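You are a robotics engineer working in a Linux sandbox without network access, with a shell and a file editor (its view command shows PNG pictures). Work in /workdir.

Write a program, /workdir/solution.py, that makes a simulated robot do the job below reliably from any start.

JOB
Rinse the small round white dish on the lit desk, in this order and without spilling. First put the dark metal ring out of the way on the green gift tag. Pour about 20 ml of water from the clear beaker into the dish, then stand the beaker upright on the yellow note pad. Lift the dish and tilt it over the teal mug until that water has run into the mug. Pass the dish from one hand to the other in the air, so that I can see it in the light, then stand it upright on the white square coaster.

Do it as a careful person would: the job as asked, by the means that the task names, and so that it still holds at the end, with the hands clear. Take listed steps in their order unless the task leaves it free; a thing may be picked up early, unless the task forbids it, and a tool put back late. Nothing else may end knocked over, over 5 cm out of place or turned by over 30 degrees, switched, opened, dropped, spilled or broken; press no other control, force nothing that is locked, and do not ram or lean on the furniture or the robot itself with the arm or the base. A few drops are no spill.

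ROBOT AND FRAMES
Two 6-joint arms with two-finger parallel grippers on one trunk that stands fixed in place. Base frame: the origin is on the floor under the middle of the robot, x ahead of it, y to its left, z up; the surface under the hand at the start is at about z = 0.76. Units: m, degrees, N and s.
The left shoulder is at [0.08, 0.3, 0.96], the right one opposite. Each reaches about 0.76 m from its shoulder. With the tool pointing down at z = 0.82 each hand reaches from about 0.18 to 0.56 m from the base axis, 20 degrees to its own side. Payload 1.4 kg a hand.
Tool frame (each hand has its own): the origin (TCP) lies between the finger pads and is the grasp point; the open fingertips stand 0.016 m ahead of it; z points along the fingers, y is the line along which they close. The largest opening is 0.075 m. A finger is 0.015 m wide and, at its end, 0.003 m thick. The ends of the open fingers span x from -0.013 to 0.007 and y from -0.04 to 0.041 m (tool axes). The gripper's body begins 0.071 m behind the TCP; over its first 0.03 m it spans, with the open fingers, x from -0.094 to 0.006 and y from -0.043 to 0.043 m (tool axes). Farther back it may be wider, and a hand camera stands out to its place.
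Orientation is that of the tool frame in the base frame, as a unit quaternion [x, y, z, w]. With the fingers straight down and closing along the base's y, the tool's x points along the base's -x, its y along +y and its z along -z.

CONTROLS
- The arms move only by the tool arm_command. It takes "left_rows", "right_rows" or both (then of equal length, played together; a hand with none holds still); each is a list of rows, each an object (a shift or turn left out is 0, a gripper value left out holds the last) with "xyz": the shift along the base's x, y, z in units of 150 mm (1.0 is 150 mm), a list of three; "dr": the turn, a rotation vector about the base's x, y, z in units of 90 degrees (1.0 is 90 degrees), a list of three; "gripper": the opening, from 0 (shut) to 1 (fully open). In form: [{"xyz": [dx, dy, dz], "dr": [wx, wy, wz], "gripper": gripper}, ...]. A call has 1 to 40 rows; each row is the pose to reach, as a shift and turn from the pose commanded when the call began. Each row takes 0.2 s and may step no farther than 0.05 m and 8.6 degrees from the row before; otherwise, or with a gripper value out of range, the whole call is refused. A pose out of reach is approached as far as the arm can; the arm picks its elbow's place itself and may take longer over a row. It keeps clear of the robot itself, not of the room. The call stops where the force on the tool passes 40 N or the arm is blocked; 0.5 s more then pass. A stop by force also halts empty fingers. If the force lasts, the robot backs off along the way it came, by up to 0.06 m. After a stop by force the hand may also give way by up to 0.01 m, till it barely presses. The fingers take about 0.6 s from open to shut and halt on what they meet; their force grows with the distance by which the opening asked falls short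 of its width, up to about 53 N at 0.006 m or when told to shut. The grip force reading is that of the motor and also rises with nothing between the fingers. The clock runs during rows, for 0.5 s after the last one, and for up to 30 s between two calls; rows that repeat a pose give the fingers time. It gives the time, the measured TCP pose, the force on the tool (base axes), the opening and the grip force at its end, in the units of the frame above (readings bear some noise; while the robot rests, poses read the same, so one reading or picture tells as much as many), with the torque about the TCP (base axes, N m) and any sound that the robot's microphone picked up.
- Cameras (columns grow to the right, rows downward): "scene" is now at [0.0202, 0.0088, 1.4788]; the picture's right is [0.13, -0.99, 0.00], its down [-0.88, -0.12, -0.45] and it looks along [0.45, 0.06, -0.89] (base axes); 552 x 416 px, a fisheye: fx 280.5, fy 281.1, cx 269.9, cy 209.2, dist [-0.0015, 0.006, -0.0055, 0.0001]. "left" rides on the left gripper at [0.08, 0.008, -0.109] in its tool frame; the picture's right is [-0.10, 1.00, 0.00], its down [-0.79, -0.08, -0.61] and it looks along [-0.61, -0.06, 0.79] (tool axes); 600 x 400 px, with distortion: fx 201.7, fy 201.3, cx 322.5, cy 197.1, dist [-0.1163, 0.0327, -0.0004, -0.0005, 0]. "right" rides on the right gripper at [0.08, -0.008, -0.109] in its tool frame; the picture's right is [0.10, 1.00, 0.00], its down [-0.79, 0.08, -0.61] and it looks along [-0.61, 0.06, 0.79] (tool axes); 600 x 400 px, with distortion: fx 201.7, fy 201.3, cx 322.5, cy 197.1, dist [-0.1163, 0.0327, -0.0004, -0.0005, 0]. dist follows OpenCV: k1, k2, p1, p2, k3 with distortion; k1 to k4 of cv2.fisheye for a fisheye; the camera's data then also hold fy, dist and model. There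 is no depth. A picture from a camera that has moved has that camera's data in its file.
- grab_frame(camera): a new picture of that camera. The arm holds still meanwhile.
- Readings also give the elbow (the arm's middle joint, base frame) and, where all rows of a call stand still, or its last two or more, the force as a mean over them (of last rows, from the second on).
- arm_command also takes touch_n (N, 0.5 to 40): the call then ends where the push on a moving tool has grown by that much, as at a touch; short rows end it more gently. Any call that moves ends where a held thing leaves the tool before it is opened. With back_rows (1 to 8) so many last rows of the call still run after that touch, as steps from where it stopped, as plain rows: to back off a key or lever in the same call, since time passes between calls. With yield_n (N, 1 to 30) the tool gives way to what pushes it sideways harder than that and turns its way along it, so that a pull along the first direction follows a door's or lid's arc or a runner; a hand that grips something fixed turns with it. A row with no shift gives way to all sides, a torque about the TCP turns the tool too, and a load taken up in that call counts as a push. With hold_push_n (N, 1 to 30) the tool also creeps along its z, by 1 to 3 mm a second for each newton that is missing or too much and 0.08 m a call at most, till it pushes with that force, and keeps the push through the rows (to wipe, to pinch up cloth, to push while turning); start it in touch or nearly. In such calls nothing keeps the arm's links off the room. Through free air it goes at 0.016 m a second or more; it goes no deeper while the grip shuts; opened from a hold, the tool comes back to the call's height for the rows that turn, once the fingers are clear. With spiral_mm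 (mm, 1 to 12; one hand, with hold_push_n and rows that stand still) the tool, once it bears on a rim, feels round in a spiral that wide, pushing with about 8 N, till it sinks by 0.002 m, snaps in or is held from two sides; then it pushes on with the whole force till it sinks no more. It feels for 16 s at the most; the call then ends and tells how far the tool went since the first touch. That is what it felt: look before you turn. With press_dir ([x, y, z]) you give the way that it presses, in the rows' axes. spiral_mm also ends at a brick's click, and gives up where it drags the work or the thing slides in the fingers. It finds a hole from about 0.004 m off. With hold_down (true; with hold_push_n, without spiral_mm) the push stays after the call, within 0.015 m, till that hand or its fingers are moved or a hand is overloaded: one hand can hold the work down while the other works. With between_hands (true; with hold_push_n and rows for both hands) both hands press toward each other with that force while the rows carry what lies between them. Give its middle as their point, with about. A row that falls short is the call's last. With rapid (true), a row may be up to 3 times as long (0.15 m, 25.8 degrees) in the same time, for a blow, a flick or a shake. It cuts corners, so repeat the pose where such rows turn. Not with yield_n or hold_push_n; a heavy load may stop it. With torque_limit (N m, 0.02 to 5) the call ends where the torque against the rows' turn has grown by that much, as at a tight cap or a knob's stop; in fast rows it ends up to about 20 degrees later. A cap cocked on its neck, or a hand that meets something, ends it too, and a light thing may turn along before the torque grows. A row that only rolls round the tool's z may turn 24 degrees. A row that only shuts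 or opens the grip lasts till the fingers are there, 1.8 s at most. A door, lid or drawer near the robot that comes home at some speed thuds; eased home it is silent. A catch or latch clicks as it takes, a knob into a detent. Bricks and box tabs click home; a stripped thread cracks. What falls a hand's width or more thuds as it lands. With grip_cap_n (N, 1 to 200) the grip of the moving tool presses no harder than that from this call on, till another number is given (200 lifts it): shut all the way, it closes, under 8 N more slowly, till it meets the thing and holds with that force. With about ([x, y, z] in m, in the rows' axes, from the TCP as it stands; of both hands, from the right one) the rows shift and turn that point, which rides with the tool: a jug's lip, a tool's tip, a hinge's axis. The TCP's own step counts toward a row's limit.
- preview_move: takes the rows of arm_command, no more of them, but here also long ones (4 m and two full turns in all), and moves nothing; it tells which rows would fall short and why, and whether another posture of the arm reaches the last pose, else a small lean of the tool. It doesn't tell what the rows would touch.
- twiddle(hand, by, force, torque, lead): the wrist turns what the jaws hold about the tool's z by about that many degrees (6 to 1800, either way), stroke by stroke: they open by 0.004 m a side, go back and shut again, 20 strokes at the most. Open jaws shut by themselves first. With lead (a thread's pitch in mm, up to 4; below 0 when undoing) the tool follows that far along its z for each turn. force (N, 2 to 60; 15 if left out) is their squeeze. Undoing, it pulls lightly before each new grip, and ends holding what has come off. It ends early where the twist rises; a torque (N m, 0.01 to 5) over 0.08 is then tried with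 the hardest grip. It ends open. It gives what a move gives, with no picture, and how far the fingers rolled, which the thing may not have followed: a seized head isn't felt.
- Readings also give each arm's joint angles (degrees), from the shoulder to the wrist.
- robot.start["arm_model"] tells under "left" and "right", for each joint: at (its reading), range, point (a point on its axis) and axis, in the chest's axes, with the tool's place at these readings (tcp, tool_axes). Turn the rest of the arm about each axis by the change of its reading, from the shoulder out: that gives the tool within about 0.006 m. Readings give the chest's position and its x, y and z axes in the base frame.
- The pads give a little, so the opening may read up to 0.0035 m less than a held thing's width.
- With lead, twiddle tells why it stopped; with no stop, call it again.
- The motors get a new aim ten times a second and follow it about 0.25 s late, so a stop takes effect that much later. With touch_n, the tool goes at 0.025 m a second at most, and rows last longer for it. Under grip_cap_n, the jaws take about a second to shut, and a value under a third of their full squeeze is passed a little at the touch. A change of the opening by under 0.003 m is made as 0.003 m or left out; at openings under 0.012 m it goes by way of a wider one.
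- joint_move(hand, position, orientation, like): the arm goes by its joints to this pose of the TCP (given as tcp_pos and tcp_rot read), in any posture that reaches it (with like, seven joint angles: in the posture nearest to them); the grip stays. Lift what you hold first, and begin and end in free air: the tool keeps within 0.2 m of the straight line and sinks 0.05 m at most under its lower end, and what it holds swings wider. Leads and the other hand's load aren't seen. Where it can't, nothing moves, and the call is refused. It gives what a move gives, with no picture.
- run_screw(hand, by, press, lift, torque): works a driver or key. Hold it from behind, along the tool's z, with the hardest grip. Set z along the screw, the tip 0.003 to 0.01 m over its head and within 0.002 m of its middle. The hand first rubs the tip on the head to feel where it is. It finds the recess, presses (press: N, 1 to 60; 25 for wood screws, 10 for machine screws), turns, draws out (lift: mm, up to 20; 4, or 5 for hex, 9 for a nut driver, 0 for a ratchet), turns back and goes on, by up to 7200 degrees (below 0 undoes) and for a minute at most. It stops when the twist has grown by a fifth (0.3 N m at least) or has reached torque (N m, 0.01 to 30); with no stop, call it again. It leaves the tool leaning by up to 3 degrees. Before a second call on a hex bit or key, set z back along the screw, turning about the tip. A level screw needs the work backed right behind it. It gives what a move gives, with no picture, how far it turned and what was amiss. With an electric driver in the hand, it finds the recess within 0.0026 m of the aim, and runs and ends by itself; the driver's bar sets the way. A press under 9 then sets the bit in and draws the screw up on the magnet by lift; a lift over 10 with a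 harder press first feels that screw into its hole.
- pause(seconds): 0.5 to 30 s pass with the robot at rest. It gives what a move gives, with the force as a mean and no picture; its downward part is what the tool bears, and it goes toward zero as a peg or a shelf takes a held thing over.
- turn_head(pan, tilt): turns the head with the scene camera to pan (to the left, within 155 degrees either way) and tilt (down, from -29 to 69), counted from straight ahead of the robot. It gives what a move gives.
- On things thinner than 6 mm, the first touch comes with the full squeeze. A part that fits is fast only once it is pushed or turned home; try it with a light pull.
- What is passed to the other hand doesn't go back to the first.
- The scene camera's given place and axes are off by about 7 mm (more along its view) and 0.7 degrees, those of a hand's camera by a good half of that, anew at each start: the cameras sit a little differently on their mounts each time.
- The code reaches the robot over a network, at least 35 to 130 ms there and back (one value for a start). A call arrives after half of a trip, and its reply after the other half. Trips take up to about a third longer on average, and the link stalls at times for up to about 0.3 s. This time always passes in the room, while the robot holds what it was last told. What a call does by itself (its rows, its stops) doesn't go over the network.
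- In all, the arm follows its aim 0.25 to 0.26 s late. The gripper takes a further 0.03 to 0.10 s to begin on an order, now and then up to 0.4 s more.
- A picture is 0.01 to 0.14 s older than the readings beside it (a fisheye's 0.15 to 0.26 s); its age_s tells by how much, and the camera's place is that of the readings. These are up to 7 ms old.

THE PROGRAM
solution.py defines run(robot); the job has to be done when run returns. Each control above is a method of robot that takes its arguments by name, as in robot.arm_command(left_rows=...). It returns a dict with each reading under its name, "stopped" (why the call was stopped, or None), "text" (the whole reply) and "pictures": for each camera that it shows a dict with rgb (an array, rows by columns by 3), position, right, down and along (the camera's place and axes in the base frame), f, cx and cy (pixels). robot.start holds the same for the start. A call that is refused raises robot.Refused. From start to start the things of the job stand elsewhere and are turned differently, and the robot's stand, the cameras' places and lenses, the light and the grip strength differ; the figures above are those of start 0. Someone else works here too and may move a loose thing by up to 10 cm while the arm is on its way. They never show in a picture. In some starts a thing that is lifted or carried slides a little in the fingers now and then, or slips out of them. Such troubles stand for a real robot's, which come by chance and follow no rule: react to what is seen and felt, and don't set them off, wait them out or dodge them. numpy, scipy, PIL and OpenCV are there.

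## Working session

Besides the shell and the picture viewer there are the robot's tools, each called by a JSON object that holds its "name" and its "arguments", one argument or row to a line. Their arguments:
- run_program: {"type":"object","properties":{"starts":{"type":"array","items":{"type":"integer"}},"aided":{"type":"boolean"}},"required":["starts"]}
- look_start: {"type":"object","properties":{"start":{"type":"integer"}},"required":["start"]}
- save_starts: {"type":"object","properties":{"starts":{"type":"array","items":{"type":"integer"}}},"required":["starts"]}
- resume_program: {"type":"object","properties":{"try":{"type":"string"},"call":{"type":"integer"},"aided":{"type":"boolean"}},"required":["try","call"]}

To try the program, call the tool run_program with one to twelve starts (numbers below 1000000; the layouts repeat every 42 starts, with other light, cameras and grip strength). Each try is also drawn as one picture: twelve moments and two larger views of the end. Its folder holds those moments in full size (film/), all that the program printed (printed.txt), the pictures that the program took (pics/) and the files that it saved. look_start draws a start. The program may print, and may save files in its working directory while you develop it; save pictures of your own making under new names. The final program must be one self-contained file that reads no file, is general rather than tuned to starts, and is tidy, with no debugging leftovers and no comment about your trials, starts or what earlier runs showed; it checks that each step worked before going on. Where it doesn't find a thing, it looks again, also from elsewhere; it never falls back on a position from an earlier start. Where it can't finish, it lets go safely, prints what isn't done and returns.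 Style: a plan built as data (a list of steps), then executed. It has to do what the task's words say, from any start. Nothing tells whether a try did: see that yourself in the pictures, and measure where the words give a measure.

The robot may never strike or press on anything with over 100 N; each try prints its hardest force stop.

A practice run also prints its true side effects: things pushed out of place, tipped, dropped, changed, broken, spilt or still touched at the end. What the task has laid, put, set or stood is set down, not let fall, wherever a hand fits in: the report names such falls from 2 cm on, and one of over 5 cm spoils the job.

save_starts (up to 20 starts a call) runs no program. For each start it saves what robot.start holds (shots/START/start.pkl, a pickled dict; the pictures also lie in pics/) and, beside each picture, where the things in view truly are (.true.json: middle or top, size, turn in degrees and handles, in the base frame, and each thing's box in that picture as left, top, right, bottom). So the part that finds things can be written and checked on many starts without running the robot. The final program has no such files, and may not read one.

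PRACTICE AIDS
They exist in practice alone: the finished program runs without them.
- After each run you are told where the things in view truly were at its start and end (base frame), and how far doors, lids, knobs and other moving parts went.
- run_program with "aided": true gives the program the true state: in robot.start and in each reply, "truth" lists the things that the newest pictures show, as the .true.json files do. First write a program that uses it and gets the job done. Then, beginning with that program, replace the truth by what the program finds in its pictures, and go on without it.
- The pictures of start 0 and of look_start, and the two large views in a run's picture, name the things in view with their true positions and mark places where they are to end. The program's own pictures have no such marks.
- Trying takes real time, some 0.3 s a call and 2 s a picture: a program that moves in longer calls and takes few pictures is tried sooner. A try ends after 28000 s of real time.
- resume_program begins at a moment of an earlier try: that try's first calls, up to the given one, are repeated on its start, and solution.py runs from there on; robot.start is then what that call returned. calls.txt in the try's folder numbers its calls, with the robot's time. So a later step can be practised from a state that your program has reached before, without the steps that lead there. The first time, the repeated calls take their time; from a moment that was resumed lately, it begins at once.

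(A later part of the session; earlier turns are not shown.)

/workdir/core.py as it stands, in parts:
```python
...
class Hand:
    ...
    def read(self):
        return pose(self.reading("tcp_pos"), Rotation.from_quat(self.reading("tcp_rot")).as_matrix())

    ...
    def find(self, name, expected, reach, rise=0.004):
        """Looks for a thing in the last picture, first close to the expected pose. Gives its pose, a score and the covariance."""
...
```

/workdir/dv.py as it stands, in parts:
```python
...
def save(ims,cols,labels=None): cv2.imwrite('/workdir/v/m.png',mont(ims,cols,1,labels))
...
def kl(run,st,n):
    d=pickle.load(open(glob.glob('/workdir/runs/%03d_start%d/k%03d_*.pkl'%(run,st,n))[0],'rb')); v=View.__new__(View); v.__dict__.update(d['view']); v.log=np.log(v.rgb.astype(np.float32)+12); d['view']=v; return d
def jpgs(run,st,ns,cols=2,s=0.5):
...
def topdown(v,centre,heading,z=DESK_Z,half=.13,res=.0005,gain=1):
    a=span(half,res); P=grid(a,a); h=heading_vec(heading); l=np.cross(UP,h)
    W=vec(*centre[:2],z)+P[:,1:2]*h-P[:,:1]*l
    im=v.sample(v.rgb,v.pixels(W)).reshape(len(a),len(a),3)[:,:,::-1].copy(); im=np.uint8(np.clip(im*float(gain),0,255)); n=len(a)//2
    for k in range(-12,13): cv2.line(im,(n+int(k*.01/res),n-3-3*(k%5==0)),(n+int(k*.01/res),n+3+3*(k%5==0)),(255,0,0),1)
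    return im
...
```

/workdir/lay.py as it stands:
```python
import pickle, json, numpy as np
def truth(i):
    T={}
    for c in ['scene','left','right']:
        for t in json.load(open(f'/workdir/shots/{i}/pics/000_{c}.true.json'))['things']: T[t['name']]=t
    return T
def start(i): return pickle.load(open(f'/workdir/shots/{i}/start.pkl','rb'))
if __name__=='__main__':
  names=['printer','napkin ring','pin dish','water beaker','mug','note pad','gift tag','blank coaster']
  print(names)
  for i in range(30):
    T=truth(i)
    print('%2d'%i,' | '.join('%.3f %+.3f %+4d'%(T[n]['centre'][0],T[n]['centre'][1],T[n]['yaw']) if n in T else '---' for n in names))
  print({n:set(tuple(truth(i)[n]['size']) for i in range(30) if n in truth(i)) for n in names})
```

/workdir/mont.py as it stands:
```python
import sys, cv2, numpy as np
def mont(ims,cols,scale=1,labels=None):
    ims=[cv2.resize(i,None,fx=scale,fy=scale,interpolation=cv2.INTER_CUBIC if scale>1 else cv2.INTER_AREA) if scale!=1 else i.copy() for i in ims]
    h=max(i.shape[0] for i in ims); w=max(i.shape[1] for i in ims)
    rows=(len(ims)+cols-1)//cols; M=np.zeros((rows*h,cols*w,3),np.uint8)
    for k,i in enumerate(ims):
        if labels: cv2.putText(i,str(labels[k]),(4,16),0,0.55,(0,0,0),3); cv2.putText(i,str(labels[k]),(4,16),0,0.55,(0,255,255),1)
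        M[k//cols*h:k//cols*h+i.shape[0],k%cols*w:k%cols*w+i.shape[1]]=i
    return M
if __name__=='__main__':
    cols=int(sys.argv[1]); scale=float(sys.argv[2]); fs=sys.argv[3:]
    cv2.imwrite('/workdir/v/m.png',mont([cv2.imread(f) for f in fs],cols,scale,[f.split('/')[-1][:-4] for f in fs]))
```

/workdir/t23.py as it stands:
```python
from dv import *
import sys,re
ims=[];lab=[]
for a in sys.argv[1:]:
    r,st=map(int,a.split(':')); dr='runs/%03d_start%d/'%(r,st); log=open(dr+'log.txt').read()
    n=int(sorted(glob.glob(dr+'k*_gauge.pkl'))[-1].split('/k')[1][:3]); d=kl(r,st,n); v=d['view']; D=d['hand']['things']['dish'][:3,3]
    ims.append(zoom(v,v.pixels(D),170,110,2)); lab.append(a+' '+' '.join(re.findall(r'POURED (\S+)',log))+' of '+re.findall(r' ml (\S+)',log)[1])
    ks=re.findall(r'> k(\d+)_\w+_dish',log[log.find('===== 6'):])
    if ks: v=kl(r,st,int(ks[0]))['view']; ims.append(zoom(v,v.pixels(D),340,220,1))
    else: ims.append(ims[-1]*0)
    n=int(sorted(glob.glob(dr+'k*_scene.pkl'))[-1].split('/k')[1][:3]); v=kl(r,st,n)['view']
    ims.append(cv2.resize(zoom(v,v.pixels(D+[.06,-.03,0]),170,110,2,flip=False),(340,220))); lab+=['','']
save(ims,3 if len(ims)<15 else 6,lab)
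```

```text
truly, at the end (base frame, m): napkin ring middle [0.594, 0.077, 0.77], turned -66.0 degrees; gift tag middle [0.59, 0.085, 0.761], turned -90.0 degrees; water beaker middle [0.567, 0.166, 0.827], turned -69.0 degrees; pin dish middle [0.628, -0.008, 0.777], turned -178.0 degrees; note pad middle [0.565, 0.165, 0.766], turned -90.0 degrees; mug middle [0.495, -0.131, 0.807], turned -100.0 degrees; blank coaster middle [0.63, -0.007, 0.762], turned 75.0 degrees; stapler head middle [0.518, -0.54, 0.808], turned to -0.0 degrees (shut 0.0, open 12.0); bookplate middle [0.55, -0.4, 0.761], turned -94.0 degrees; stapler middle [0.52, -0.54, 0.78], turned -90.0 degrees; copy paper stack middle [0.587, 0.36, 0.776], turned -90.0 degrees; hole punch lever middle [0.537, -0.67, 0.883], turned to -0.0 degrees (shut 0.0, open 32.0); printer test page button middle [0.68, 0.465, 0.912], slid to -0.0 (shut 0.0, open 0.002); printer power button middle [0.68, 0.495, 0.912], slid to -0.0 (shut 0.0, open 0.002); hole punch ram middle [0.56, -0.67, 0.797], slid to -0.0 (shut 0.0, open 0.016); hole punch middle [0.55, -0.67, 0.791], turned -90.0 degrees
truly, parts that move: stapler head turns from 0 (shut) to 12 (open) degrees: -0 at the start, -0 to -0 on the way, -0 at the end; desk light switch slides from 0 (shut) to 12 (open) mm: 12 at the start, 12 to 12 on the way, 12 at the end; desk top drawer slides from 0 (shut) to 368 (open) mm: 0 at the start, 0 to 0 on the way, 0 at the end; printer test page button slides from 0 (shut) to 2 (open) mm: -0 at the start, -0 to -0 on the way, -0 at the end; printer power button slides from 0 (shut) to 2 (open) mm: -0 at the start, -0 to -0 on the way, -0 at the end; hole punch lever turns from 0 (shut) to 32 (open) degrees: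 -0 at the start, -0 to -0 on the way, -0 at the end; desk middle drawer slides from 0 (shut) to 368 (open) mm: 0 at the start, 0 to 0 on the way, 0 at the end; hole punch ram slides from 0 (shut) to 16 (open) mm: -0 at the start, -0 to -0 on the way, -0 at the end

start 22: the program ran to its end; ended at 270 s after 150 calls; force stops 0; side effects: none; picture: runs/028_start22/film.png
truly, at the start (base frame, m): napkin ring middle [0.47, -0.02, 0.773], turned -90.0 degrees; gift tag middle [0.583, 0.051, 0.761], turned -31.0 degrees; water beaker middle [0.47, 0.12, 0.815], turned -90.0 degrees; pin dish middle [0.47, -0.02, 0.773], turned -90.0 degrees; note pad middle [0.708, 0.085, 0.766], turned -170.0 degrees; mug middle [0.476, -0.152, 0.807], turned 127.0 degrees; blank coaster middle [0.622, -0.066, 0.762], turned -82.0 degrees; copy paper stack middle [0.587, 0.31, 0.776], turned -90.0 degrees; bookplate middle [0.55, -0.45, 0.761], turned -94.0 degrees; desk light switch middle [0.638, -0.208, 0.866], slid to 0.012 (shut 0.0, open 0.012); printer test page button middle [0.68, 0.415, 0.912], slid to -0.0 (shut 0.0, open 0.002); printer power button middle [0.68, 0.445, 0.912], slid to -0.0 (shut 0.0, open 0.002); stapler head middle [0.518, -0.59, 0.808], turned to -0.0 degrees (shut 0.0, open 12.0); desk top drawer middle [0.597, 0.173, 0.663], slid to 0.0 (shut 0.0, open 0.368); stapler middle [0.52, -0.59, 0.78], turned -90.0 degrees; folded glasses middle [0.48, 0.61, 0.781], turned -140.0 degrees
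truly, at the end (base frame, m): napkin ring middle [0.592, 0.047, 0.77], turned -52.0 degrees; gift tag middle [0.583, 0.051, 0.761], turned -31.0 degrees; water beaker middle [0.711, 0.085, 0.827], turned -40.0 degrees; pin dish middle [0.619, -0.069, 0.777], turned -176.0 degrees; note pad middle [0.708, 0.085, 0.766], turned -170.0 degrees; mug middle [0.476, -0.152, 0.807], turned 127.0 degrees; blank coaster middle [0.622, -0.066, 0.762], turned -82.0 degrees; bookplate middle [0.55, -0.45, 0.761], turned -94.0 degrees; stapler head middle [0.518, -0.59, 0.808], turned to -0.0 degrees (shut 0.0, open 12.0); copy paper stack middle [0.587, 0.31, 0.776], turned -90.0 degrees; stapler middle [0.52, -0.59, 0.78], turned -90.0 degrees; printer test page button middle [0.68, 0.415, 0.912], slid to -0.0 (shut 0.0, open 0.002); printer power button middle [0.68, 0.445, 0.912], slid to -0.0 (shut 0.0, open 0.002); hole punch lever middle [0.537, -0.72, 0.883], turned to -0.0 degrees (shut 0.0, open 32.0)
truly, parts that move: desk light switch slides from 0 (shut) to 12 (open) mm: 12 at the start, 12 to 12 on the way, 12 at the end; printer test page button slides from 0 (shut) to 2 (open) mm: -0 at the start, -0 to -0 on the way, -0 at the end; printer power button slides from 0 (shut) to 2 (open) mm: -0 at the start, -0 to -0 on the way, -0 at the end; stapler head turns from 0 (shut) to 12 (open) degrees: -0 at the start, -0 to -0 on the way, -0 at the end; desk top drawer slides from 0 (shut) to 368 (open) mm: 0 at the start, 0 to 0 on the way, 0 at the end; computer power button slides from 0 (shut) to 2 (open) mm: -0 at the start, -0 to -0 on the way, -0 at the end; desk middle drawer slides from 0 (shut) to 368 (open) mm: 0 at the start, 0 to 0 on the way, 0 at the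 end; hole punch lever turns from 0 (shut) to 32 (open) degrees: -0 at the start, -0 to -0 on the way, -0 at the end

start 23: the program ran to its end; ended at 293 s after 159 calls; force stops 0; side effects: none; picture: runs/028_start23/film.png
truly, at the start (base frame, m): napkin ring middle [0.42, 0.03, 0.773], turned -90.0 degrees; gift tag middle [0.644, 0.113, 0.761], turned 42.0 degrees; water beaker middle [0.369, 0.132, 0.815], turned -89.0 degrees; pin dish middle [0.42, 0.03, 0.773], turned -90.0 degrees; note pad middle [0.533, 0.121, 0.766], turned -123.0 degrees; mug middle [0.402, -0.151, 0.807], turned 140.0 degrees; blank coaster middle [0.667, -0.041, 0.762], turned 126.0 degrees; bookplate middle [0.5, -0.4, 0.761], turned -94.0 degrees; copy paper stack middle [0.537, 0.36, 0.776], turned -90.0 degrees; desk light switch middle [0.588, -0.158, 0.866], slid to 0.012 (shut 0.0, open 0.012); stapler head middle [0.468, -0.54, 0.808], turned to -0.0 degrees (shut 0.0, open 12.0); stapler middle [0.47, -0.54, 0.78], turned -90.0 degrees; printer test page button middle [0.63, 0.465, 0.912], slid to -0.0 (shut 0.0, open 0.002); desk top drawer middle [0.547, 0.223, 0.663], slid to 0.0 (shut 0.0, open 0.368); printer power button middle [0.63, 0.495, 0.912], slid to -0.0 (shut 0.0, open 0.002); printer middle [0.611, 0.36, 0.834], turned -90.0 degrees
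truly, at the end (base frame, m): napkin ring middle [0.647, 0.114, 0.77], turned -104.0 degrees; gift tag middle [0.644, 0.113, 0.761], turned 42.0 degrees; water beaker middle [0.534, 0.119, 0.827], turned -51.0 degrees; pin dish middle [0.665, -0.041, 0.777], turned 160.0 degrees; note pad middle [0.533, 0.121, 0.766], turned -123.0 degrees; mug middle [0.402, -0.151, 0.807], turned 141.0 degrees; blank coaster middle [0.667, -0.041, 0.762], turned 126.0 degrees; stapler head middle [0.468, -0.54, 0.808], turned to -0.0 degrees (shut 0.0, open 12.0); bookplate middle [0.5, -0.4, 0.761], turned -94.0 degrees; copy paper stack middle [0.537, 0.36, 0.776], turned -90.0 degrees; stapler middle [0.47, -0.54, 0.78], turned -90.0 degrees; printer test page button middle [0.63, 0.465, 0.912], slid to -0.0 (shut 0.0, open 0.002); printer power button middle [0.63, 0.495, 0.912], slid to -0.0 (shut 0.0, open 0.002); hole punch lever middle [0.487, -0.67, 0.883], turned to -0.0 degrees (shut 0.0, open 32.0); hole punch ram middle [0.51, -0.67, 0.797], slid to -0.0 (shut 0.0, open 0.016); hole punch middle [0.5, -0.67, 0.791], turned -90.0 degrees
truly, parts that move: desk light switch slides from 0 (shut) to 12 (open) mm: 12 at the start, 12 to 12 on the way, 12 at the end; stapler head turns from 0 (shut) to 12 (open) degrees: -0 at the start, -0 to -0 on the way, -0 at the end; printer test page button slides from 0 (shut) to 2 (open) mm: -0 at the start, -0 to -0 on the way, -0 at the end; desk top drawer slides from 0 (shut) to 368 (open) mm: 0 at the start, 0 to 0 on the way, 0 at the end; printer power button slides from 0 (shut) to 2 (open) mm: -0 at the start, -0 to -0 on the way, -0 at the end; hole punch lever turns from 0 (shut) to 32 (open) degrees: -0 at the start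, -0 to -0 on the way, -0 at the end; hole punch ram slides from 0 (shut) to 16 (open) mm: -0 at the start, -0 to -0 on the way, -0 at the end; desk middle drawer slides from 0 (shut) to 368 (open) mm: 0 at the start, 0 to 0 on the way, 0 at the end
Setback in 'pour 20 ml into the dish': the beaker is not where it was.

start 24: the program ran to its end; ended at 259 s after 139 calls; force stops 0; side effects: none; picture: runs/028_start24/film.png
truly, at the start (base frame, m): napkin ring middle [0.42, -0.02, 0.773], turned -90.0 degrees; gift tag middle [0.645, 0.076, 0.761], turned -174.0 degrees; water beaker middle [0.398, 0.071, 0.815], turned 1.0 degrees; pin dish middle [0.42, -0.02, 0.773], turned -90.0 degrees; note pad middle [0.541, 0.019, 0.766], turned -71.0 degrees; mug middle [0.388, -0.189, 0.807], turned 61.0 degrees; blank coaster middle [0.63, -0.143, 0.762], turned -46.0 degrees; copy paper stack middle [0.537, 0.31, 0.776], turned -90.0 degrees; desk light switch middle [0.588, -0.208, 0.866], slid to 0.012 (shut 0.0, open 0.012); bookplate middle [0.5, -0.45, 0.761], turned -94.0 degrees; desk top drawer middle [0.547, 0.173, 0.663], slid to 0.0 (shut 0.0, open 0.368); stapler head middle [0.468, -0.59, 0.808], turned to -0.0 degrees (shut 0.0, open 12.0); printer middle [0.611, 0.31, 0.834], turned -90.0 degrees; stapler middle [0.47, -0.59, 0.78], turned -90.0 degrees; folded glasses middle [0.43, 0.61, 0.781], turned -140.0 degrees; folded receipt middle [0.7, -0.45, 0.761], turned -87.0 degrees
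truly, at the end (base frame, m): napkin ring middle [0.651, 0.071, 0.77], turned -110.0 degrees; gift tag middle [0.645, 0.076, 0.761], turned -174.0 degrees; water beaker middle [0.542, 0.016, 0.827], turned 34.0 degrees; pin dish middle [0.629, -0.143, 0.777], turned 143.0 degrees; note pad middle [0.541, 0.019, 0.766], turned -71.0 degrees; mug middle [0.388, -0.189, 0.807], turned 61.0 degrees; blank coaster middle [0.63, -0.143, 0.762], turned -46.0 degrees; bookplate middle [0.5, -0.45, 0.761], turned -94.0 degrees; copy paper stack middle [0.537, 0.31, 0.776], turned -90.0 degrees; stapler head middle [0.468, -0.59, 0.808], turned to -0.0 degrees (shut 0.0, open 12.0); printer test page button middle [0.63, 0.415, 0.912], slid to -0.0 (shut 0.0, open 0.002); stapler middle [0.47, -0.59, 0.78], turned -90.0 degrees; printer power button middle [0.63, 0.445, 0.912], slid to -0.0 (shut 0.0, open 0.002); hole punch lever middle [0.487, -0.72, 0.883], turned to -0.0 degrees (shut 0.0, open 32.0); printer middle [0.611, 0.31, 0.834], turned -90.0 degrees; hole punch ram middle [0.51, -0.72, 0.797], slid to -0.0 (shut 0.0, open 0.016)
truly, parts that move: desk light switch slides from 0 (shut) to 12 (open) mm: 12 at the start, 12 to 12 on the way, 12 at the end; desk top drawer slides from 0 (shut) to 368 (open) mm: 0 at the start, 0 to 0 on the way, 0 at the end; stapler head turns from 0 (shut) to 12 (open) degrees: -0 at the start, -0 to -0 on the way, -0 at the end; hole punch lever turns from 0 (shut) to 32 (open) degrees: -0 at the start, -0 to -0 on the way, -0 at the end; hole punch ram slides from 0 (shut) to 16 (open) mm: -0 at the start, -0 to -0 on the way, -0 at the end; printer test page button slides from 0 (shut) to 2 (open) mm: -0 at the start, -0 to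 -0 on the way, -0 at the end; printer power button slides from 0 (shut) to 2 (open) mm: -0 at the start, -0 to -0 on the way, -0 at the end; desk middle drawer slides from 0 (shut) to 368 (open) mm: 0 at the start, 0 to 0 on the way, 0 at the end

start 25: the program ran to its end; ended at 265 s after 139 calls; force stops 0; side effects: none; picture: runs/028_start25/film.png
truly, at the start (base frame, m): napkin ring middle [0.42, 0.03, 0.773], turned -90.0 degrees; gift tag middle [0.663, 0.099, 0.761], turned -13.0 degrees; water beaker middle [0.397, 0.131, 0.815], turned 9.0 degrees; pin dish middle [0.42, 0.03, 0.773], turned -90.0 degrees; note pad middle [0.517, 0.11, 0.766], turned 98.0 degrees; mug middle [0.479, -0.11, 0.807], turned -10.0 degrees; blank coaster middle [0.629, -0.019, 0.762], turned 155.0 degrees; copy paper stack middle [0.537, 0.36, 0.776], turned -90.0 degrees; bookplate middle [0.5, -0.4, 0.761], turned -94.0 degrees; desk light switch middle [0.588, -0.158, 0.866], slid to 0.012 (shut 0.0, open 0.012); stapler head middle [0.468, -0.54, 0.808], turned to -0.0 degrees (shut 0.0, open 12.0); stapler middle [0.47, -0.54, 0.78], turned -90.0 degrees; desk top drawer middle [0.547, 0.223, 0.663], slid to 0.0 (shut 0.0, open 0.368); printer test page button middle [0.63, 0.465, 0.912], slid to -0.0 (shut 0.0, open 0.002); printer power button middle [0.63, 0.495, 0.912], slid to -0.0 (shut 0.0, open 0.002); printer middle [0.611, 0.36, 0.834], turned -90.0 degrees
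truly, at the end (base frame, m): napkin ring middle [0.667, 0.091, 0.77], turned -136.0 degrees; gift tag middle [0.663, 0.099, 0.761], turned -13.0 degrees; water beaker middle [0.518, 0.108, 0.827], turned 43.0 degrees; pin dish middle [0.63, -0.018, 0.777], turned 158.0 degrees; note pad middle [0.517, 0.11, 0.766], turned 98.0 degrees; mug middle [0.479, -0.11, 0.807], turned -10.0 degrees; blank coaster middle [0.629, -0.019, 0.762], turned 155.0 degrees; stapler head middle [0.468, -0.54, 0.808], turned to -0.0 degrees (shut 0.0, open 12.0); bookplate middle [0.5, -0.4, 0.761], turned -94.0 degrees; copy paper stack middle [0.537, 0.36, 0.776], turned -90.0 degrees; stapler middle [0.47, -0.54, 0.78], turned -90.0 degrees; printer test page button middle [0.63, 0.465, 0.912], slid to -0.0 (shut 0.0, open 0.002); hole punch lever middle [0.487, -0.67, 0.883], turned to -0.0 degrees (shut 0.0, open 32.0); printer power button middle [0.63, 0.495, 0.912], slid to -0.0 (shut 0.0, open 0.002); desk light switch middle [0.588, -0.158, 0.866], slid to 0.012 (shut 0.0, open 0.012); hole punch ram middle [0.51, -0.67, 0.797], slid to -0.0 (shut 0.0, open 0.016)
truly, parts that move: desk light switch slides from 0 (shut) to 12 (open) mm: 12 at the start, 12 to 12 on the way, 12 at the end; stapler head turns from 0 (shut) to 12 (open) degrees: -0 at the start, -0 to -0 on the way, -0 at the end; desk top drawer slides from 0 (shut) to 368 (open) mm: 0 at the start, 0 to 0 on the way, 0 at the end; printer test page button slides from 0 (shut) to 2 (open) mm: -0 at the start, -0 to -0 on the way, -0 at the end; printer power button slides from 0 (shut) to 2 (open) mm: -0 at the start, -0 to -0 on the way, -0 at the end; hole punch lever turns from 0 (shut) to 32 (open) degrees: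 -0 at the start, -0 to -0 on the way, -0 at the end; hole punch ram slides from 0 (shut) to 16 (open) mm: -0 at the start, -0 to -0 on the way, -0 at the end; desk middle drawer slides from 0 (shut) to 368 (open) mm: 0 at the start, 0 to 0 on the way, 0 at the end

start 26: the program ran to its end; ended at 284 s after 146 calls; force stops 0; side effects: none; picture: runs/028_start26/film.png
truly, at the start (base frame, m): napkin ring middle [0.47, -0.02, 0.773], turned -90.0 degrees; gift tag middle [0.648, 0.031, 0.761], turned 5.0 degrees; water beaker middle [0.463, 0.088, 0.815], turned -18.0 degrees; pin dish middle [0.47, -0.02, 0.773], turned -90.0 degrees; note pad middle [0.565, 0.115, 0.766], turned -90.0 degrees; mug middle [0.51, -0.18, 0.807], turned 6.0 degrees; blank coaster middle [0.672, -0.096, 0.762], turned 113.0 degrees; copy paper stack middle [0.587, 0.31, 0.776], turned -90.0 degrees; bookplate middle [0.55, -0.45, 0.761], turned -94.0 degrees; desk light switch middle [0.638, -0.208, 0.866], slid to 0.012 (shut 0.0, open 0.012); printer test page button middle [0.68, 0.415, 0.912], slid to -0.0 (shut 0.0, open 0.002); printer power button middle [0.68, 0.445, 0.912], slid to -0.0 (shut 0.0, open 0.002); stapler head middle [0.518, -0.59, 0.808], turned to -0.0 degrees (shut 0.0, open 12.0); desk top drawer middle [0.597, 0.173, 0.663], slid to 0.0 (shut 0.0, open 0.368); stapler middle [0.52, -0.59, 0.78], turned -90.0 degrees; folded glasses middle [0.48, 0.61, 0.781], turned -140.0 degrees
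truly, at the end (base frame, m): napkin ring middle [0.651, 0.03, 0.77], turned -123.0 degrees; gift tag middle [0.648, 0.031, 0.761], turned 5.0 degrees; water beaker middle [0.567, 0.115, 0.827], turned -2.0 degrees; pin dish middle [0.683, -0.075, 0.777], turned -14.0 degrees; note pad middle [0.565, 0.115, 0.766], turned -90.0 degrees; mug middle [0.542, -0.103, 0.807], turned 14.0 degrees; blank coaster middle [0.672, -0.096, 0.762], turned 113.0 degrees; bookplate middle [0.55, -0.45, 0.761], turned -94.0 degrees; stapler head middle [0.518, -0.59, 0.808], turned to -0.0 degrees (shut 0.0, open 12.0); copy paper stack middle [0.587, 0.31, 0.776], turned -90.0 degrees; stapler middle [0.52, -0.59, 0.78], turned -90.0 degrees; printer test page button middle [0.68, 0.415, 0.912], slid to -0.0 (shut 0.0, open 0.002); printer power button middle [0.68, 0.445, 0.912], slid to -0.0 (shut 0.0, open 0.002); desk light switch middle [0.638, -0.208, 0.866], slid to 0.012 (shut 0.0, open 0.012); hole punch lever middle [0.537, -0.72, 0.883], turned to -0.0 degrees (shut 0.0, open 32.0)
truly, parts that move: desk light switch slides from 0 (shut) to 12 (open) mm: 12 at the start, 12 to 12 on the way, 12 at the end; printer test page button slides from 0 (shut) to 2 (open) mm: -0 at the start, -0 to -0 on the way, -0 at the end; printer power button slides from 0 (shut) to 2 (open) mm: -0 at the start, -0 to -0 on the way, -0 at the end; stapler head turns from 0 (shut) to 12 (open) degrees: -0 at the start, -0 to -0 on the way, -0 at the end; desk top drawer slides from 0 (shut) to 368 (open) mm: 0 at the start, 0 to 0 on the way, 0 at the end; computer power button slides from 0 (shut) to 2 (open) mm: -0 at the start, -0 to -0 on the way, -0 at the end; hole punch lever turns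 from 0 (shut) to 32 (open) degrees: -0 at the start, -0 to -0 on the way, -0 at the end; desk middle drawer slides from 0 (shut) to 368 (open) mm: 0 at the start, 0 to 0 on the way, 0 at the end

start 27: the program ran to its end; ended at 251 s after 141 calls; force stops 0; side effects: none; picture: runs/028_start27/film.png
truly, at the start (base frame, m): napkin ring middle [0.42, -0.02, 0.773], turned -90.0 degrees; gift tag middle [0.545, -0.009, 0.761], turned 120.0 degrees; water beaker middle [0.409, 0.076, 0.815], turned -8.0 degrees; pin dish middle [0.42, -0.02, 0.773], turned -90.0 degrees; note pad middle [0.532, 0.088, 0.766], turned 81.0 degrees; mug middle [0.515, -0.155, 0.807], turned -146.0 degrees; blank coaster middle [0.657, -0.031, 0.762], turned 174.0 degrees; copy paper stack middle [0.537, 0.31, 0.776], turned -90.0 degrees; desk light switch middle [0.588, -0.208, 0.866], slid to 0.012 (shut 0.0, open 0.012); bookplate middle [0.5, -0.45, 0.761], turned -94.0 degrees; printer test page button middle [0.63, 0.415, 0.912], slid to -0.0 (shut 0.0, open 0.002); printer power button middle [0.63, 0.445, 0.912], slid to -0.0 (shut 0.0, open 0.002); desk top drawer middle [0.547, 0.173, 0.663], slid to 0.0 (shut 0.0, open 0.368); printer middle [0.611, 0.31, 0.834], turned -90.0 degrees; stapler head middle [0.468, -0.59, 0.808], turned to -0.0 degrees (shut 0.0, open 12.0); stapler middle [0.47, -0.59, 0.78], turned -90.0 degrees
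truly, at the end (base frame, m): napkin ring middle [0.55, -0.006, 0.77], turned -106.0 degrees; gift tag middle [0.545, -0.009, 0.761], turned 120.0 degrees; water beaker middle [0.533, 0.089, 0.827], turned 22.0 degrees; pin dish middle [0.657, -0.031, 0.777], turned -176.0 degrees; note pad middle [0.532, 0.088, 0.766], turned 81.0 degrees; mug middle [0.515, -0.155, 0.807], turned -146.0 degrees; blank coaster middle [0.657, -0.031, 0.762], turned 174.0 degrees; bookplate middle [0.5, -0.45, 0.761], turned -94.0 degrees; stapler head middle [0.468, -0.59, 0.808], turned to -0.0 degrees (shut 0.0, open 12.0); copy paper stack middle [0.537, 0.31, 0.776], turned -90.0 degrees; stapler middle [0.47, -0.59, 0.78], turned -90.0 degrees; printer test page button middle [0.63, 0.415, 0.912], slid to -0.0 (shut 0.0, open 0.002); printer power button middle [0.63, 0.445, 0.912], slid to -0.0 (shut 0.0, open 0.002); hole punch lever middle [0.487, -0.72, 0.883], turned to -0.0 degrees (shut 0.0, open 32.0); printer middle [0.611, 0.31, 0.834], turned -90.0 degrees; hole punch ram middle [0.51, -0.72, 0.797], slid to -0.0 (shut 0.0, open 0.016)
truly, parts that move: desk light switch slides from 0 (shut) to 12 (open) mm: 12 at the start, 12 to 12 on the way, 12 at the end; printer test page button slides from 0 (shut) to 2 (open) mm: -0 at the start, -0 to -0 on the way, -0 at the end; printer power button slides from 0 (shut) to 2 (open) mm: -0 at the start, -0 to -0 on the way, -0 at the end; desk top drawer slides from 0 (shut) to 368 (open) mm: 0 at the start, 0 to 0 on the way, 0 at the end; stapler head turns from 0 (shut) to 12 (open) degrees: -0 at the start, -0 to -0 on the way, -0 at the end; hole punch lever turns from 0 (shut) to 32 (open) degrees: -0 at the start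, -0 to -0 on the way, -0 at the end; hole punch ram slides from 0 (shut) to 16 (open) mm: -0 at the start, -0 to -0 on the way, -0 at the end; desk middle drawer slides from 0 (shut) to 368 (open) mm: 0 at the start, 0 to 0 on the way, 0 at the end

start 28: the program ran to its end; ended at 257 s after 140 calls; force stops 0; side effects: none; picture: runs/028_start28/film.png
truly, at the start (base frame, m): napkin ring middle [0.42, -0.02, 0.773], turned -90.0 degrees; gift tag middle [0.635, 0.076, 0.761], turned 44.0 degrees; water beaker middle [0.42, 0.12, 0.815], turned -90.0 degrees; pin dish middle [0.42, -0.02, 0.773], turned -90.0 degrees; note pad middle [0.515, 0.115, 0.766], turned -90.0 degrees; mug middle [0.482, -0.165, 0.807], turned 144.0 degrees; blank coaster middle [0.61, -0.09, 0.762], turned -96.0 degrees; copy paper stack middle [0.537, 0.31, 0.776], turned -90.0 degrees; bookplate middle [0.5, -0.45, 0.761], turned -94.0 degrees; printer test page button middle [0.63, 0.415, 0.912], slid to -0.0 (shut 0.0, open 0.002); printer power button middle [0.63, 0.445, 0.912], slid to -0.0 (shut 0.0, open 0.002); desk top drawer middle [0.547, 0.173, 0.663], slid to 0.0 (shut 0.0, open 0.368); printer middle [0.611, 0.31, 0.834], turned -90.0 degrees; stapler head middle [0.468, -0.59, 0.808], turned to -0.0 degrees (shut 0.0, open 12.0); stapler middle [0.47, -0.59, 0.78], turned -90.0 degrees; folded glasses middle [0.43, 0.61, 0.781], turned -140.0 degrees
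truly, at the end (base frame, m): napkin ring middle [0.639, 0.064, 0.77], turned -55.0 degrees; gift tag middle [0.635, 0.076, 0.761], turned 44.0 degrees; water beaker middle [0.521, 0.116, 0.827], turned -50.0 degrees; pin dish middle [0.61, -0.088, 0.777], turned -24.0 degrees; note pad middle [0.515, 0.115, 0.766], turned -90.0 degrees; mug middle [0.483, -0.165, 0.807], turned 142.0 degrees; blank coaster middle [0.61, -0.09, 0.762], turned -96.0 degrees; bookplate middle [0.5, -0.45, 0.761], turned -94.0 degrees; copy paper stack middle [0.537, 0.31, 0.776], turned -90.0 degrees; stapler head middle [0.468, -0.59, 0.808], turned to -0.0 degrees (shut 0.0, open 12.0); printer test page button middle [0.63, 0.415, 0.912], slid to -0.0 (shut 0.0, open 0.002); stapler middle [0.47, -0.59, 0.78], turned -90.0 degrees; printer power button middle [0.63, 0.445, 0.912], slid to -0.0 (shut 0.0, open 0.002); desk light switch middle [0.588, -0.208, 0.866], slid to 0.012 (shut 0.0, open 0.012); hole punch lever middle [0.487, -0.72, 0.883], turned to -0.0 degrees (shut 0.0, open 32.0); printer middle [0.611, 0.31, 0.834], turned -90.0 degrees
truly, parts that move: printer test page button slides from 0 (shut) to 2 (open) mm: -0 at the start, -0 to -0 on the way, -0 at the end; printer power button slides from 0 (shut) to 2 (open) mm: -0 at the start, -0 to -0 on the way, -0 at the end; desk top drawer slides from 0 (shut) to 368 (open) mm: 0 at the start, 0 to 0 on the way, 0 at the end; stapler head turns from 0 (shut) to 12 (open) degrees: -0 at the start, -0 to -0 on the way, -0 at the end; computer power button slides from 0 (shut) to 2 (open) mm: -0 at the start, -0 to -0 on the way, -0 at the end; hole punch lever turns from 0 (shut) to 32 (open) degrees: -0 at the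 start, -0 to -0 on the way, -0 at the end; desk middle drawer slides from 0 (shut) to 368 (open) mm: 0 at the start, 0 to 0 on the way, 0 at the end; hole punch ram slides from 0 (shut) to 16 (open) mm: -0 at the start, -0 to -0 on the way, -0 at the end

start 29: the program ran to its end; ended at 262 s after 142 calls; force stops 0; side effects: none; picture: runs/028_start29/film.png
truly, at the start (base frame, m): napkin ring middle [0.52, -0.02, 0.773], turned -90.0 degrees; gift tag middle [0.645, 0.004, 0.761], turned 160.0 degrees; water beaker middle [0.52, 0.12, 0.815], turned -90.0 degrees; pin dish middle [0.52, -0.02, 0.773], turned -90.0 degrees; note pad middle [0.615, 0.115, 0.766], turned -90.0 degrees; mug middle [0.56, -0.195, 0.807], turned 50.0 degrees; blank coaster middle [0.738, -0.076, 0.762], turned -180.0 degrees; copy paper stack middle [0.637, 0.31, 0.776], turned -90.0 degrees; bookplate middle [0.6, -0.45, 0.761], turned -94.0 degrees; desk light switch middle [0.688, -0.208, 0.866], slid to 0.012 (shut 0.0, open 0.012); stapler head middle [0.568, -0.59, 0.808], turned to -0.0 degrees (shut 0.0, open 12.0); printer test page button middle [0.73, 0.415, 0.912], slid to -0.0 (shut 0.0, open 0.002); desk top drawer middle [0.647, 0.173, 0.663], slid to 0.0 (shut 0.0, open 0.368); folded glasses middle [0.53, 0.61, 0.781], turned -140.0 degrees; stapler middle [0.57, -0.59, 0.78], turned -90.0 degrees; printer power button middle [0.73, 0.445, 0.912], slid to -0.0 (shut 0.0, open 0.002)
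truly, at the end (base frame, m): napkin ring middle [0.649, 0.005, 0.77], turned -76.0 degrees; gift tag middle [0.645, 0.004, 0.761], turned 159.0 degrees; water beaker middle [0.618, 0.116, 0.827], turned -82.0 degrees; pin dish middle [0.748, -0.074, 0.777], turned 148.0 degrees; note pad middle [0.615, 0.115, 0.766], turned -90.0 degrees; mug middle [0.56, -0.195, 0.807], turned 50.0 degrees; blank coaster middle [0.738, -0.076, 0.762], turned -180.0 degrees; bookplate middle [0.6, -0.45, 0.761], turned -94.0 degrees; stapler head middle [0.568, -0.59, 0.808], turned to -0.0 degrees (shut 0.0, open 12.0); folded glasses middle [0.53, 0.61, 0.781], turned -140.0 degrees; copy paper stack middle [0.637, 0.31, 0.776], turned -90.0 degrees; stapler middle [0.57, -0.59, 0.78], turned -90.0 degrees; desk light switch middle [0.688, -0.208, 0.866], slid to 0.012 (shut 0.0, open 0.012)
truly, parts that move: desk light switch slides from 0 (shut) to 12 (open) mm: 12 at the start, 12 to 12 on the way, 12 at the end; stapler head turns from 0 (shut) to 12 (open) degrees: -0 at the start, -0 to -0 on the way, -0 at the end; printer test page button slides from 0 (shut) to 2 (open) mm: -0 at the start, -0 to -0 on the way, -0 at the end; desk top drawer slides from 0 (shut) to 368 (open) mm: 0 at the start, 0 to 0 on the way, 0 at the end; printer power button slides from 0 (shut) to 2 (open) mm: -0 at the start, -0 to -0 on the way, -0 at the end; computer power button slides from 0 (shut) to 2 (open) mm: -0 at the start, -0 to -0 on the way, -0 at the end; desk middle drawer slides from 0 (shut) to 368 (open) mm: 0 at the start, 0 to 0 on the way, 0 at the end; printer toner lid turns from 0 (shut) to 80 (open) degrees: -0 at the start, -0 to -0 on the way, -0 at the end
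```

```bash
cd /workdir; grep -n -E "SETBACK|MOVED|SHORT|!!|RESYNC|^hidden|^moved" runs/028_*/log.txt | cut -c1-160; sed -i "s/re.findall(r' ml (\\\\S+)',log)\[1\]/re.findall(r' ml (\\\\d\\\\S+)',log)[1]/" t23.py; python t23.py $(for i in $(seq 18 29); do echo 28:$i; done); grep -n -B22 -A3 SETBACK runs/028_start23/log.txt | cut -c1-170 | grep -v "^.*plan "
```

```text
runs/028_start20/log.txt:445:hidden coaster 
runs/028_start23/log.txt:186:SETBACK pour 20 ml into the dish the beaker is not where it was
runs/028_start23/log.txt:355:MOVED ring
runs/028_start26/log.txt:59:MOVED mug
174-path left free 0.034
175-drive left 97.4 to [0.3247 0.194  0.845 ] off [-2.   0.6 -3.1] [0.1 0.6 0.1] bias [-0.18 -0.05 -0.14  0.11 -0.31 -0.14] gap 0.075
176-look left turn [ 0.43 -0.44  0.  ] sd [0.12 0.14 0.16] doubt 0.6 True
177-  > k024_left_beaker
178-spot left beaker score 0.59 off [-0.5 -0.5 -2. ] sd [0.4 0.4 0.2]
179-drive left 99.8 to [0.3422 0.1698 0.83  ] off [-1.1  0.1 -1.8] [-0.1  0.6 -0.4] bias [-0.04 -0.28  0.07 -0.37  0.06  0.1 ] gap 0.075
180-look left turn [ 0.04  0.   -0.23] sd [0.14 0.14 0.19] doubt 0.6 True
181-  > k025_left_beaker
182-spot left beaker score 0.52 off [-3.   3.3 -4. ] sd [0.3 0.3 0.1]
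183-look left turn [-0.03 -0.04  0.1 ] sd [0.14 0.14 0.18] doubt 0.6 True
184-  > k026_left_beaker
185-spot left beaker score 0.51 off [-3.1  3.2 -4. ] sd [0.3 0.3 0.2]
186:SETBACK pour 20 ml into the dish the beaker is not where it was
187-grip left 0.075 -> 0.075 0.0 [0.3411 0.1698 0.8283] [-1.5, 0.9, 2.2]
188-drive left 106.1 to [0.2918 0.239  0.8483] off [1.9 0.3 0.7] [ 0.4 -0.5  0.2] bias [-0.21 -0.15 -0.03  0.19 -0.24 -0.18] gap 0.075
189-path left free 0.029
```

View /workdir/v/m.png

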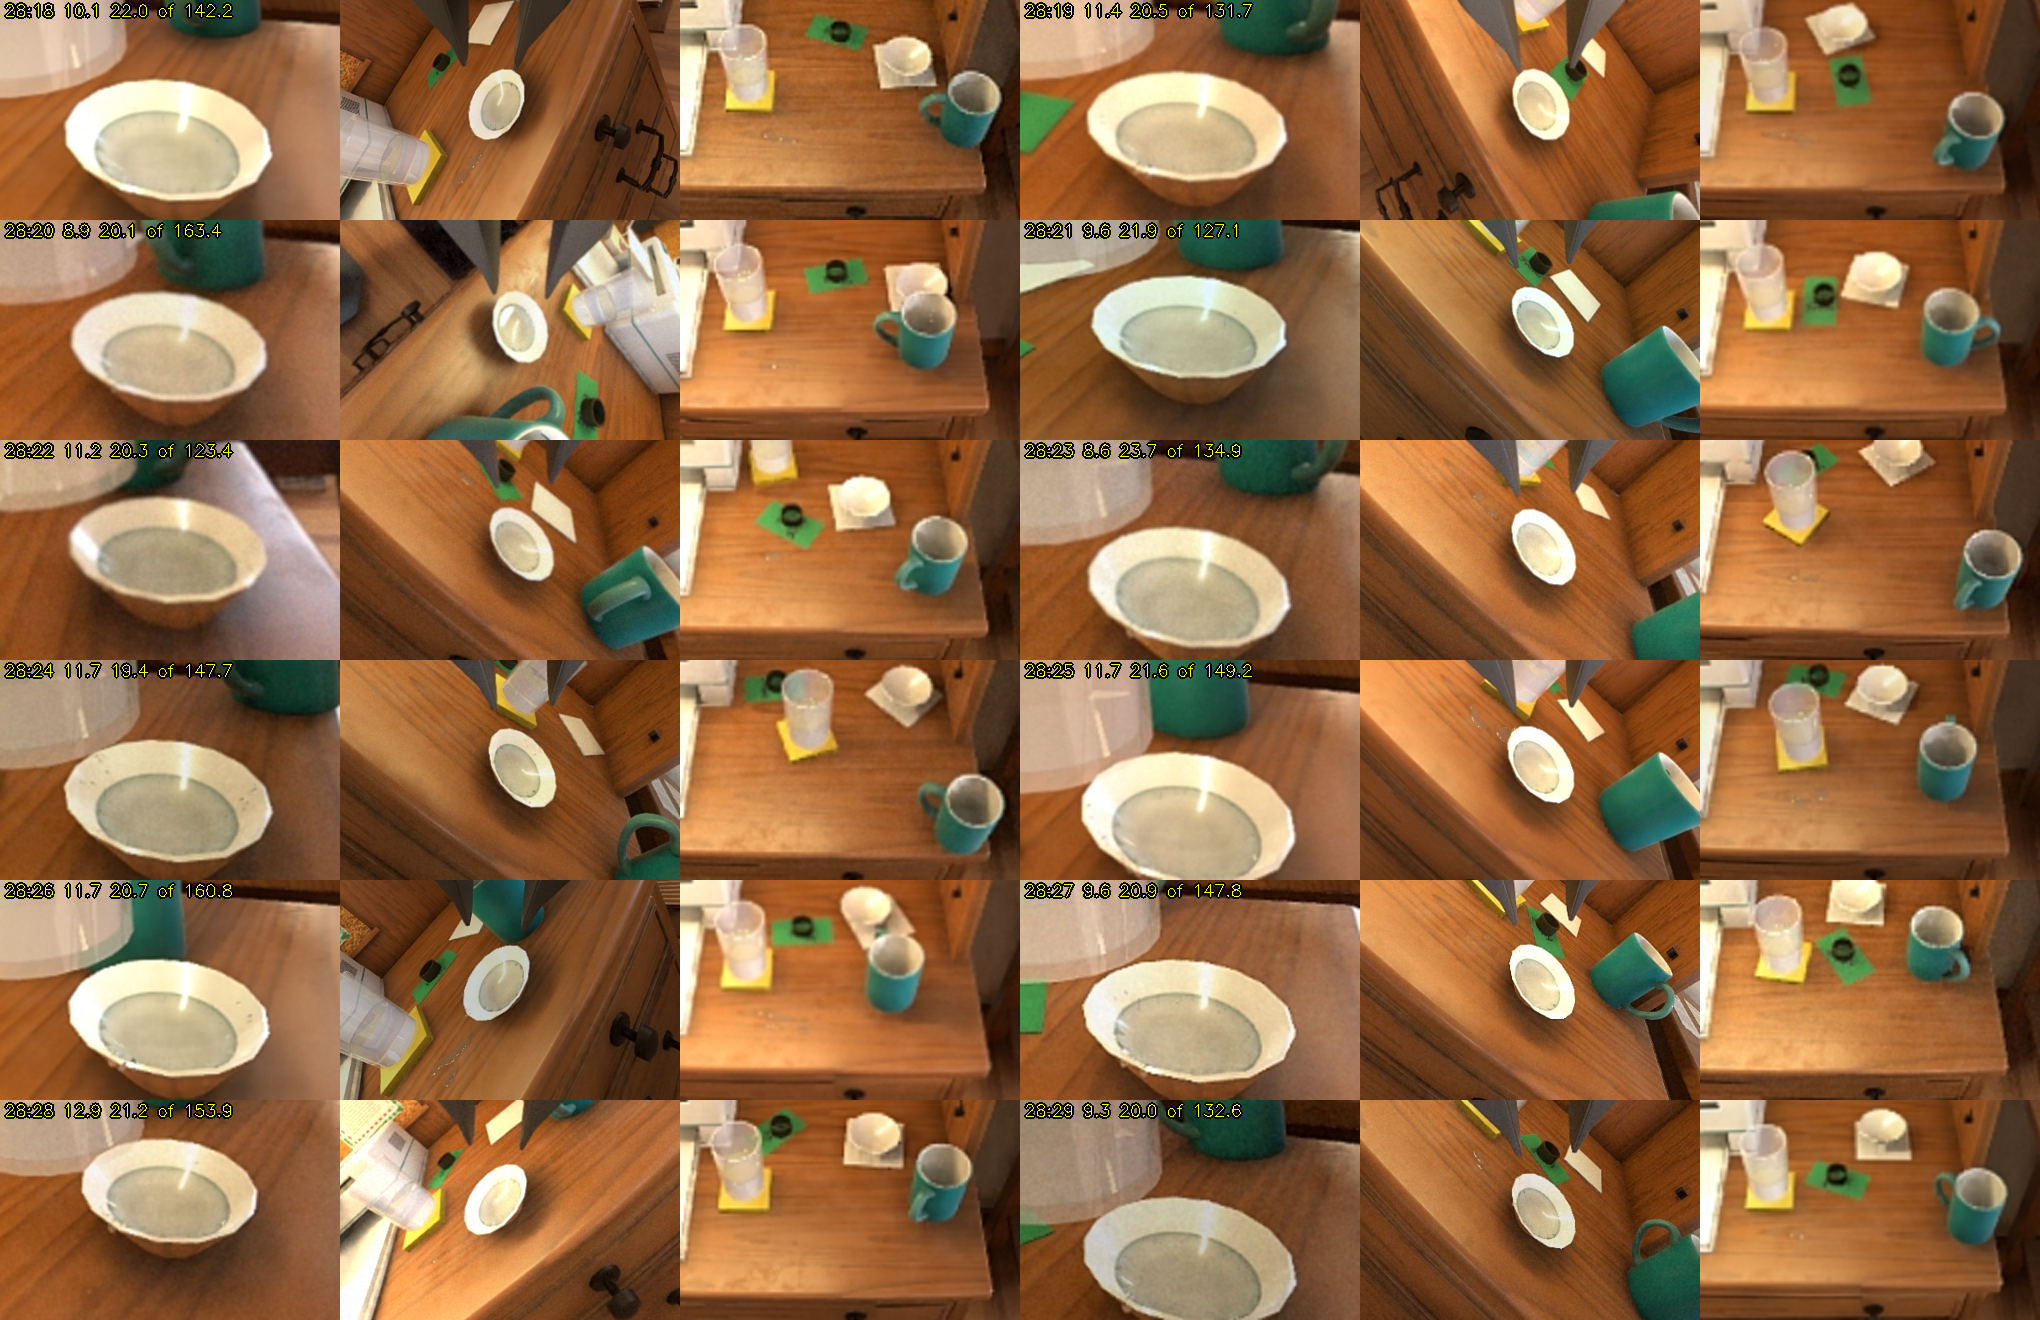

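```bash
cd /workdir && cat > t32.py <<'E'
from dv import *
import sys,re
ims=[];lab=[]
for a in sys.argv[1:]:
    r,st=map(int,a.split(':')); dr='runs/%03d_start%d/'%(r,st); log=open(dr+'log.txt').read()
    L=re.findall(r'(?:LEVEL \S+ margin (\S+) ml (\S+) pool (\S+))|(PULSE)',log); seq=[]; cur=[]
    for m,ml,p,pu in L:
        if pu: seq.append(cur); cur=[]
        else: cur=(float(ml),float(p),float(m))
    seq.append(cur); f=seq[0][0]
    print(a,'fill %.0f'%f,' '.join('| out %.1f in %.1f'%(f-s[0],s[1]) for s in seq[1:]), re.findall(r'pour plan (.*)',log)[0][:40], re.findall(r'PULSE.*(\[.*\])',log))
    ks=re.findall(r'> k(\d+)_\w+_dish',log[log.find('===== 6'):])
    d=kl(r,st,int(ks[0])); v=d['view']; D=d['hand']['things']['dish'][:3,3]
    ims.append(topdown(v,D+[0,.06,0],0,half=.085,res=.0005)); lab.append(a)
save(ims,6,lab)
E
python t32.py $(for i in $(seq 18 29); do echo 28:$i; done) 26:2 26:3 26:5 26:8 26:15 26:17
```

```text
28:18 fill 142 | out 10.7 in 9.6 | out 22.3 in 21.7 left -60.0 50.0 ['[5.2 5.7 6.3]', '[5.1 5.5 6. ]']
28:19 fill 132 | out 11.6 in 11.2 | out 19.9 in 21.1 left -59.99999999999999 49.9999999999999 ['[5.2 5.7 6.3]', '[5.6 6.2]']
28:20 fill 163 | out 9.7 in 8.1 | out 21.3 in 19.0 left -60.0 49.99999999999999 ['[5.2 5.8 6.3]', '[5.6 6.2 6.7]']
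28:21 fill 127 | out 10.1 in 9.2 | out 22.7 in 21.1 left -60.00000000000001 49.9999999999999 ['[5.2 5.7 6.3]', '[5.3 5.8 6.3]']
28:22 fill 123 | out 10.9 in 11.6 | out 19.5 in 21.1 left -80.0 50.0 ['[5.2 5.7 6.3]', '[5.7 6.3]']
28:23 fill 135 | out 7.6 in 9.6 | out 24.7 in 22.8 left -60.0 50.0 ['[5.2 5.7 6.2]', '[5.7 6.3 6.8]']
28:24 fill 148 | out 11.9 in 11.6 | out 18.7 in 20.1 left -59.99999999999999 50.0000000000000 ['[5.2 5.7 6.3]', '[5.4 6. ]']
28:25 fill 149 | out 11.8 in 11.6 | out 22.0 in 21.1 left -60.0 50.0 ['[5.2 5.7 6.3]', '[5.4 6. ]']
28:26 fill 161 | out 12.7 in 10.8 | out 21.3 in 20.1 left -60.00000000000001 50.0 ['[5.2 5.8 6.3]', '[5.4 6. ]']
28:27 fill 148 | out 10.3 in 8.8 | out 20.7 in 21.1 left -60.00000000000001 50.0 ['[5.2 5.7 6.3]', '[5.3 5.8 6.3]']
28:28 fill 154 | out 12.9 in 12.9 | out 20.7 in 21.7 left -50.0 50.00000000000001 ['[5.2 5.7 6.3]', '[4.8 5.3]']
28:29 fill 133 | out 9.4 in 9.2 | out 20.5 in 19.5 left -59.99999999999999 50.0 ['[5.2 5.7 6.2]', '[5.4 6.  6.5]']
26:2 fill 139 | out 13.3 in 12.0 | out 21.0 in 20.1 left -60.00000000000001 50.0 ['[5.2 5.7 6.2]', '[4.9 5.4]']
26:3 fill 147 | out 12.7 in 12.0 | out 19.9 in 20.6 left -49.99999999999999 50.0 ['[5.2 5.7 6.3]', '[5.1 5.6]']
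26:5 fill 118 | out 12.5 in 10.8 | out 24.5 in 21.7 left -60.00000000000001 50.0 ['[5.2 5.7 6.3]', '[5.5 6.1]']
26:8 fill 123 | out 12.8 in 12.4 | out 22.3 in 22.2 left -50.00000000000001 50.0000000000000 ['[5.2 5.7 6.3]', '[4.9 5.5]']
26:15 fill 132 | out 15.4 in 13.3 | out 22.0 in 20.1 left -50.0 50.0 ['[5.2 5.7 6.3]', '[3.9 4.4]']
26:17 fill 113 | out 15.4 in 12.9 | out 20.8 in 19.5 left -50.0 50.0 ['[5.2 5.7 6.3]', '[4.1 4.5]']
```

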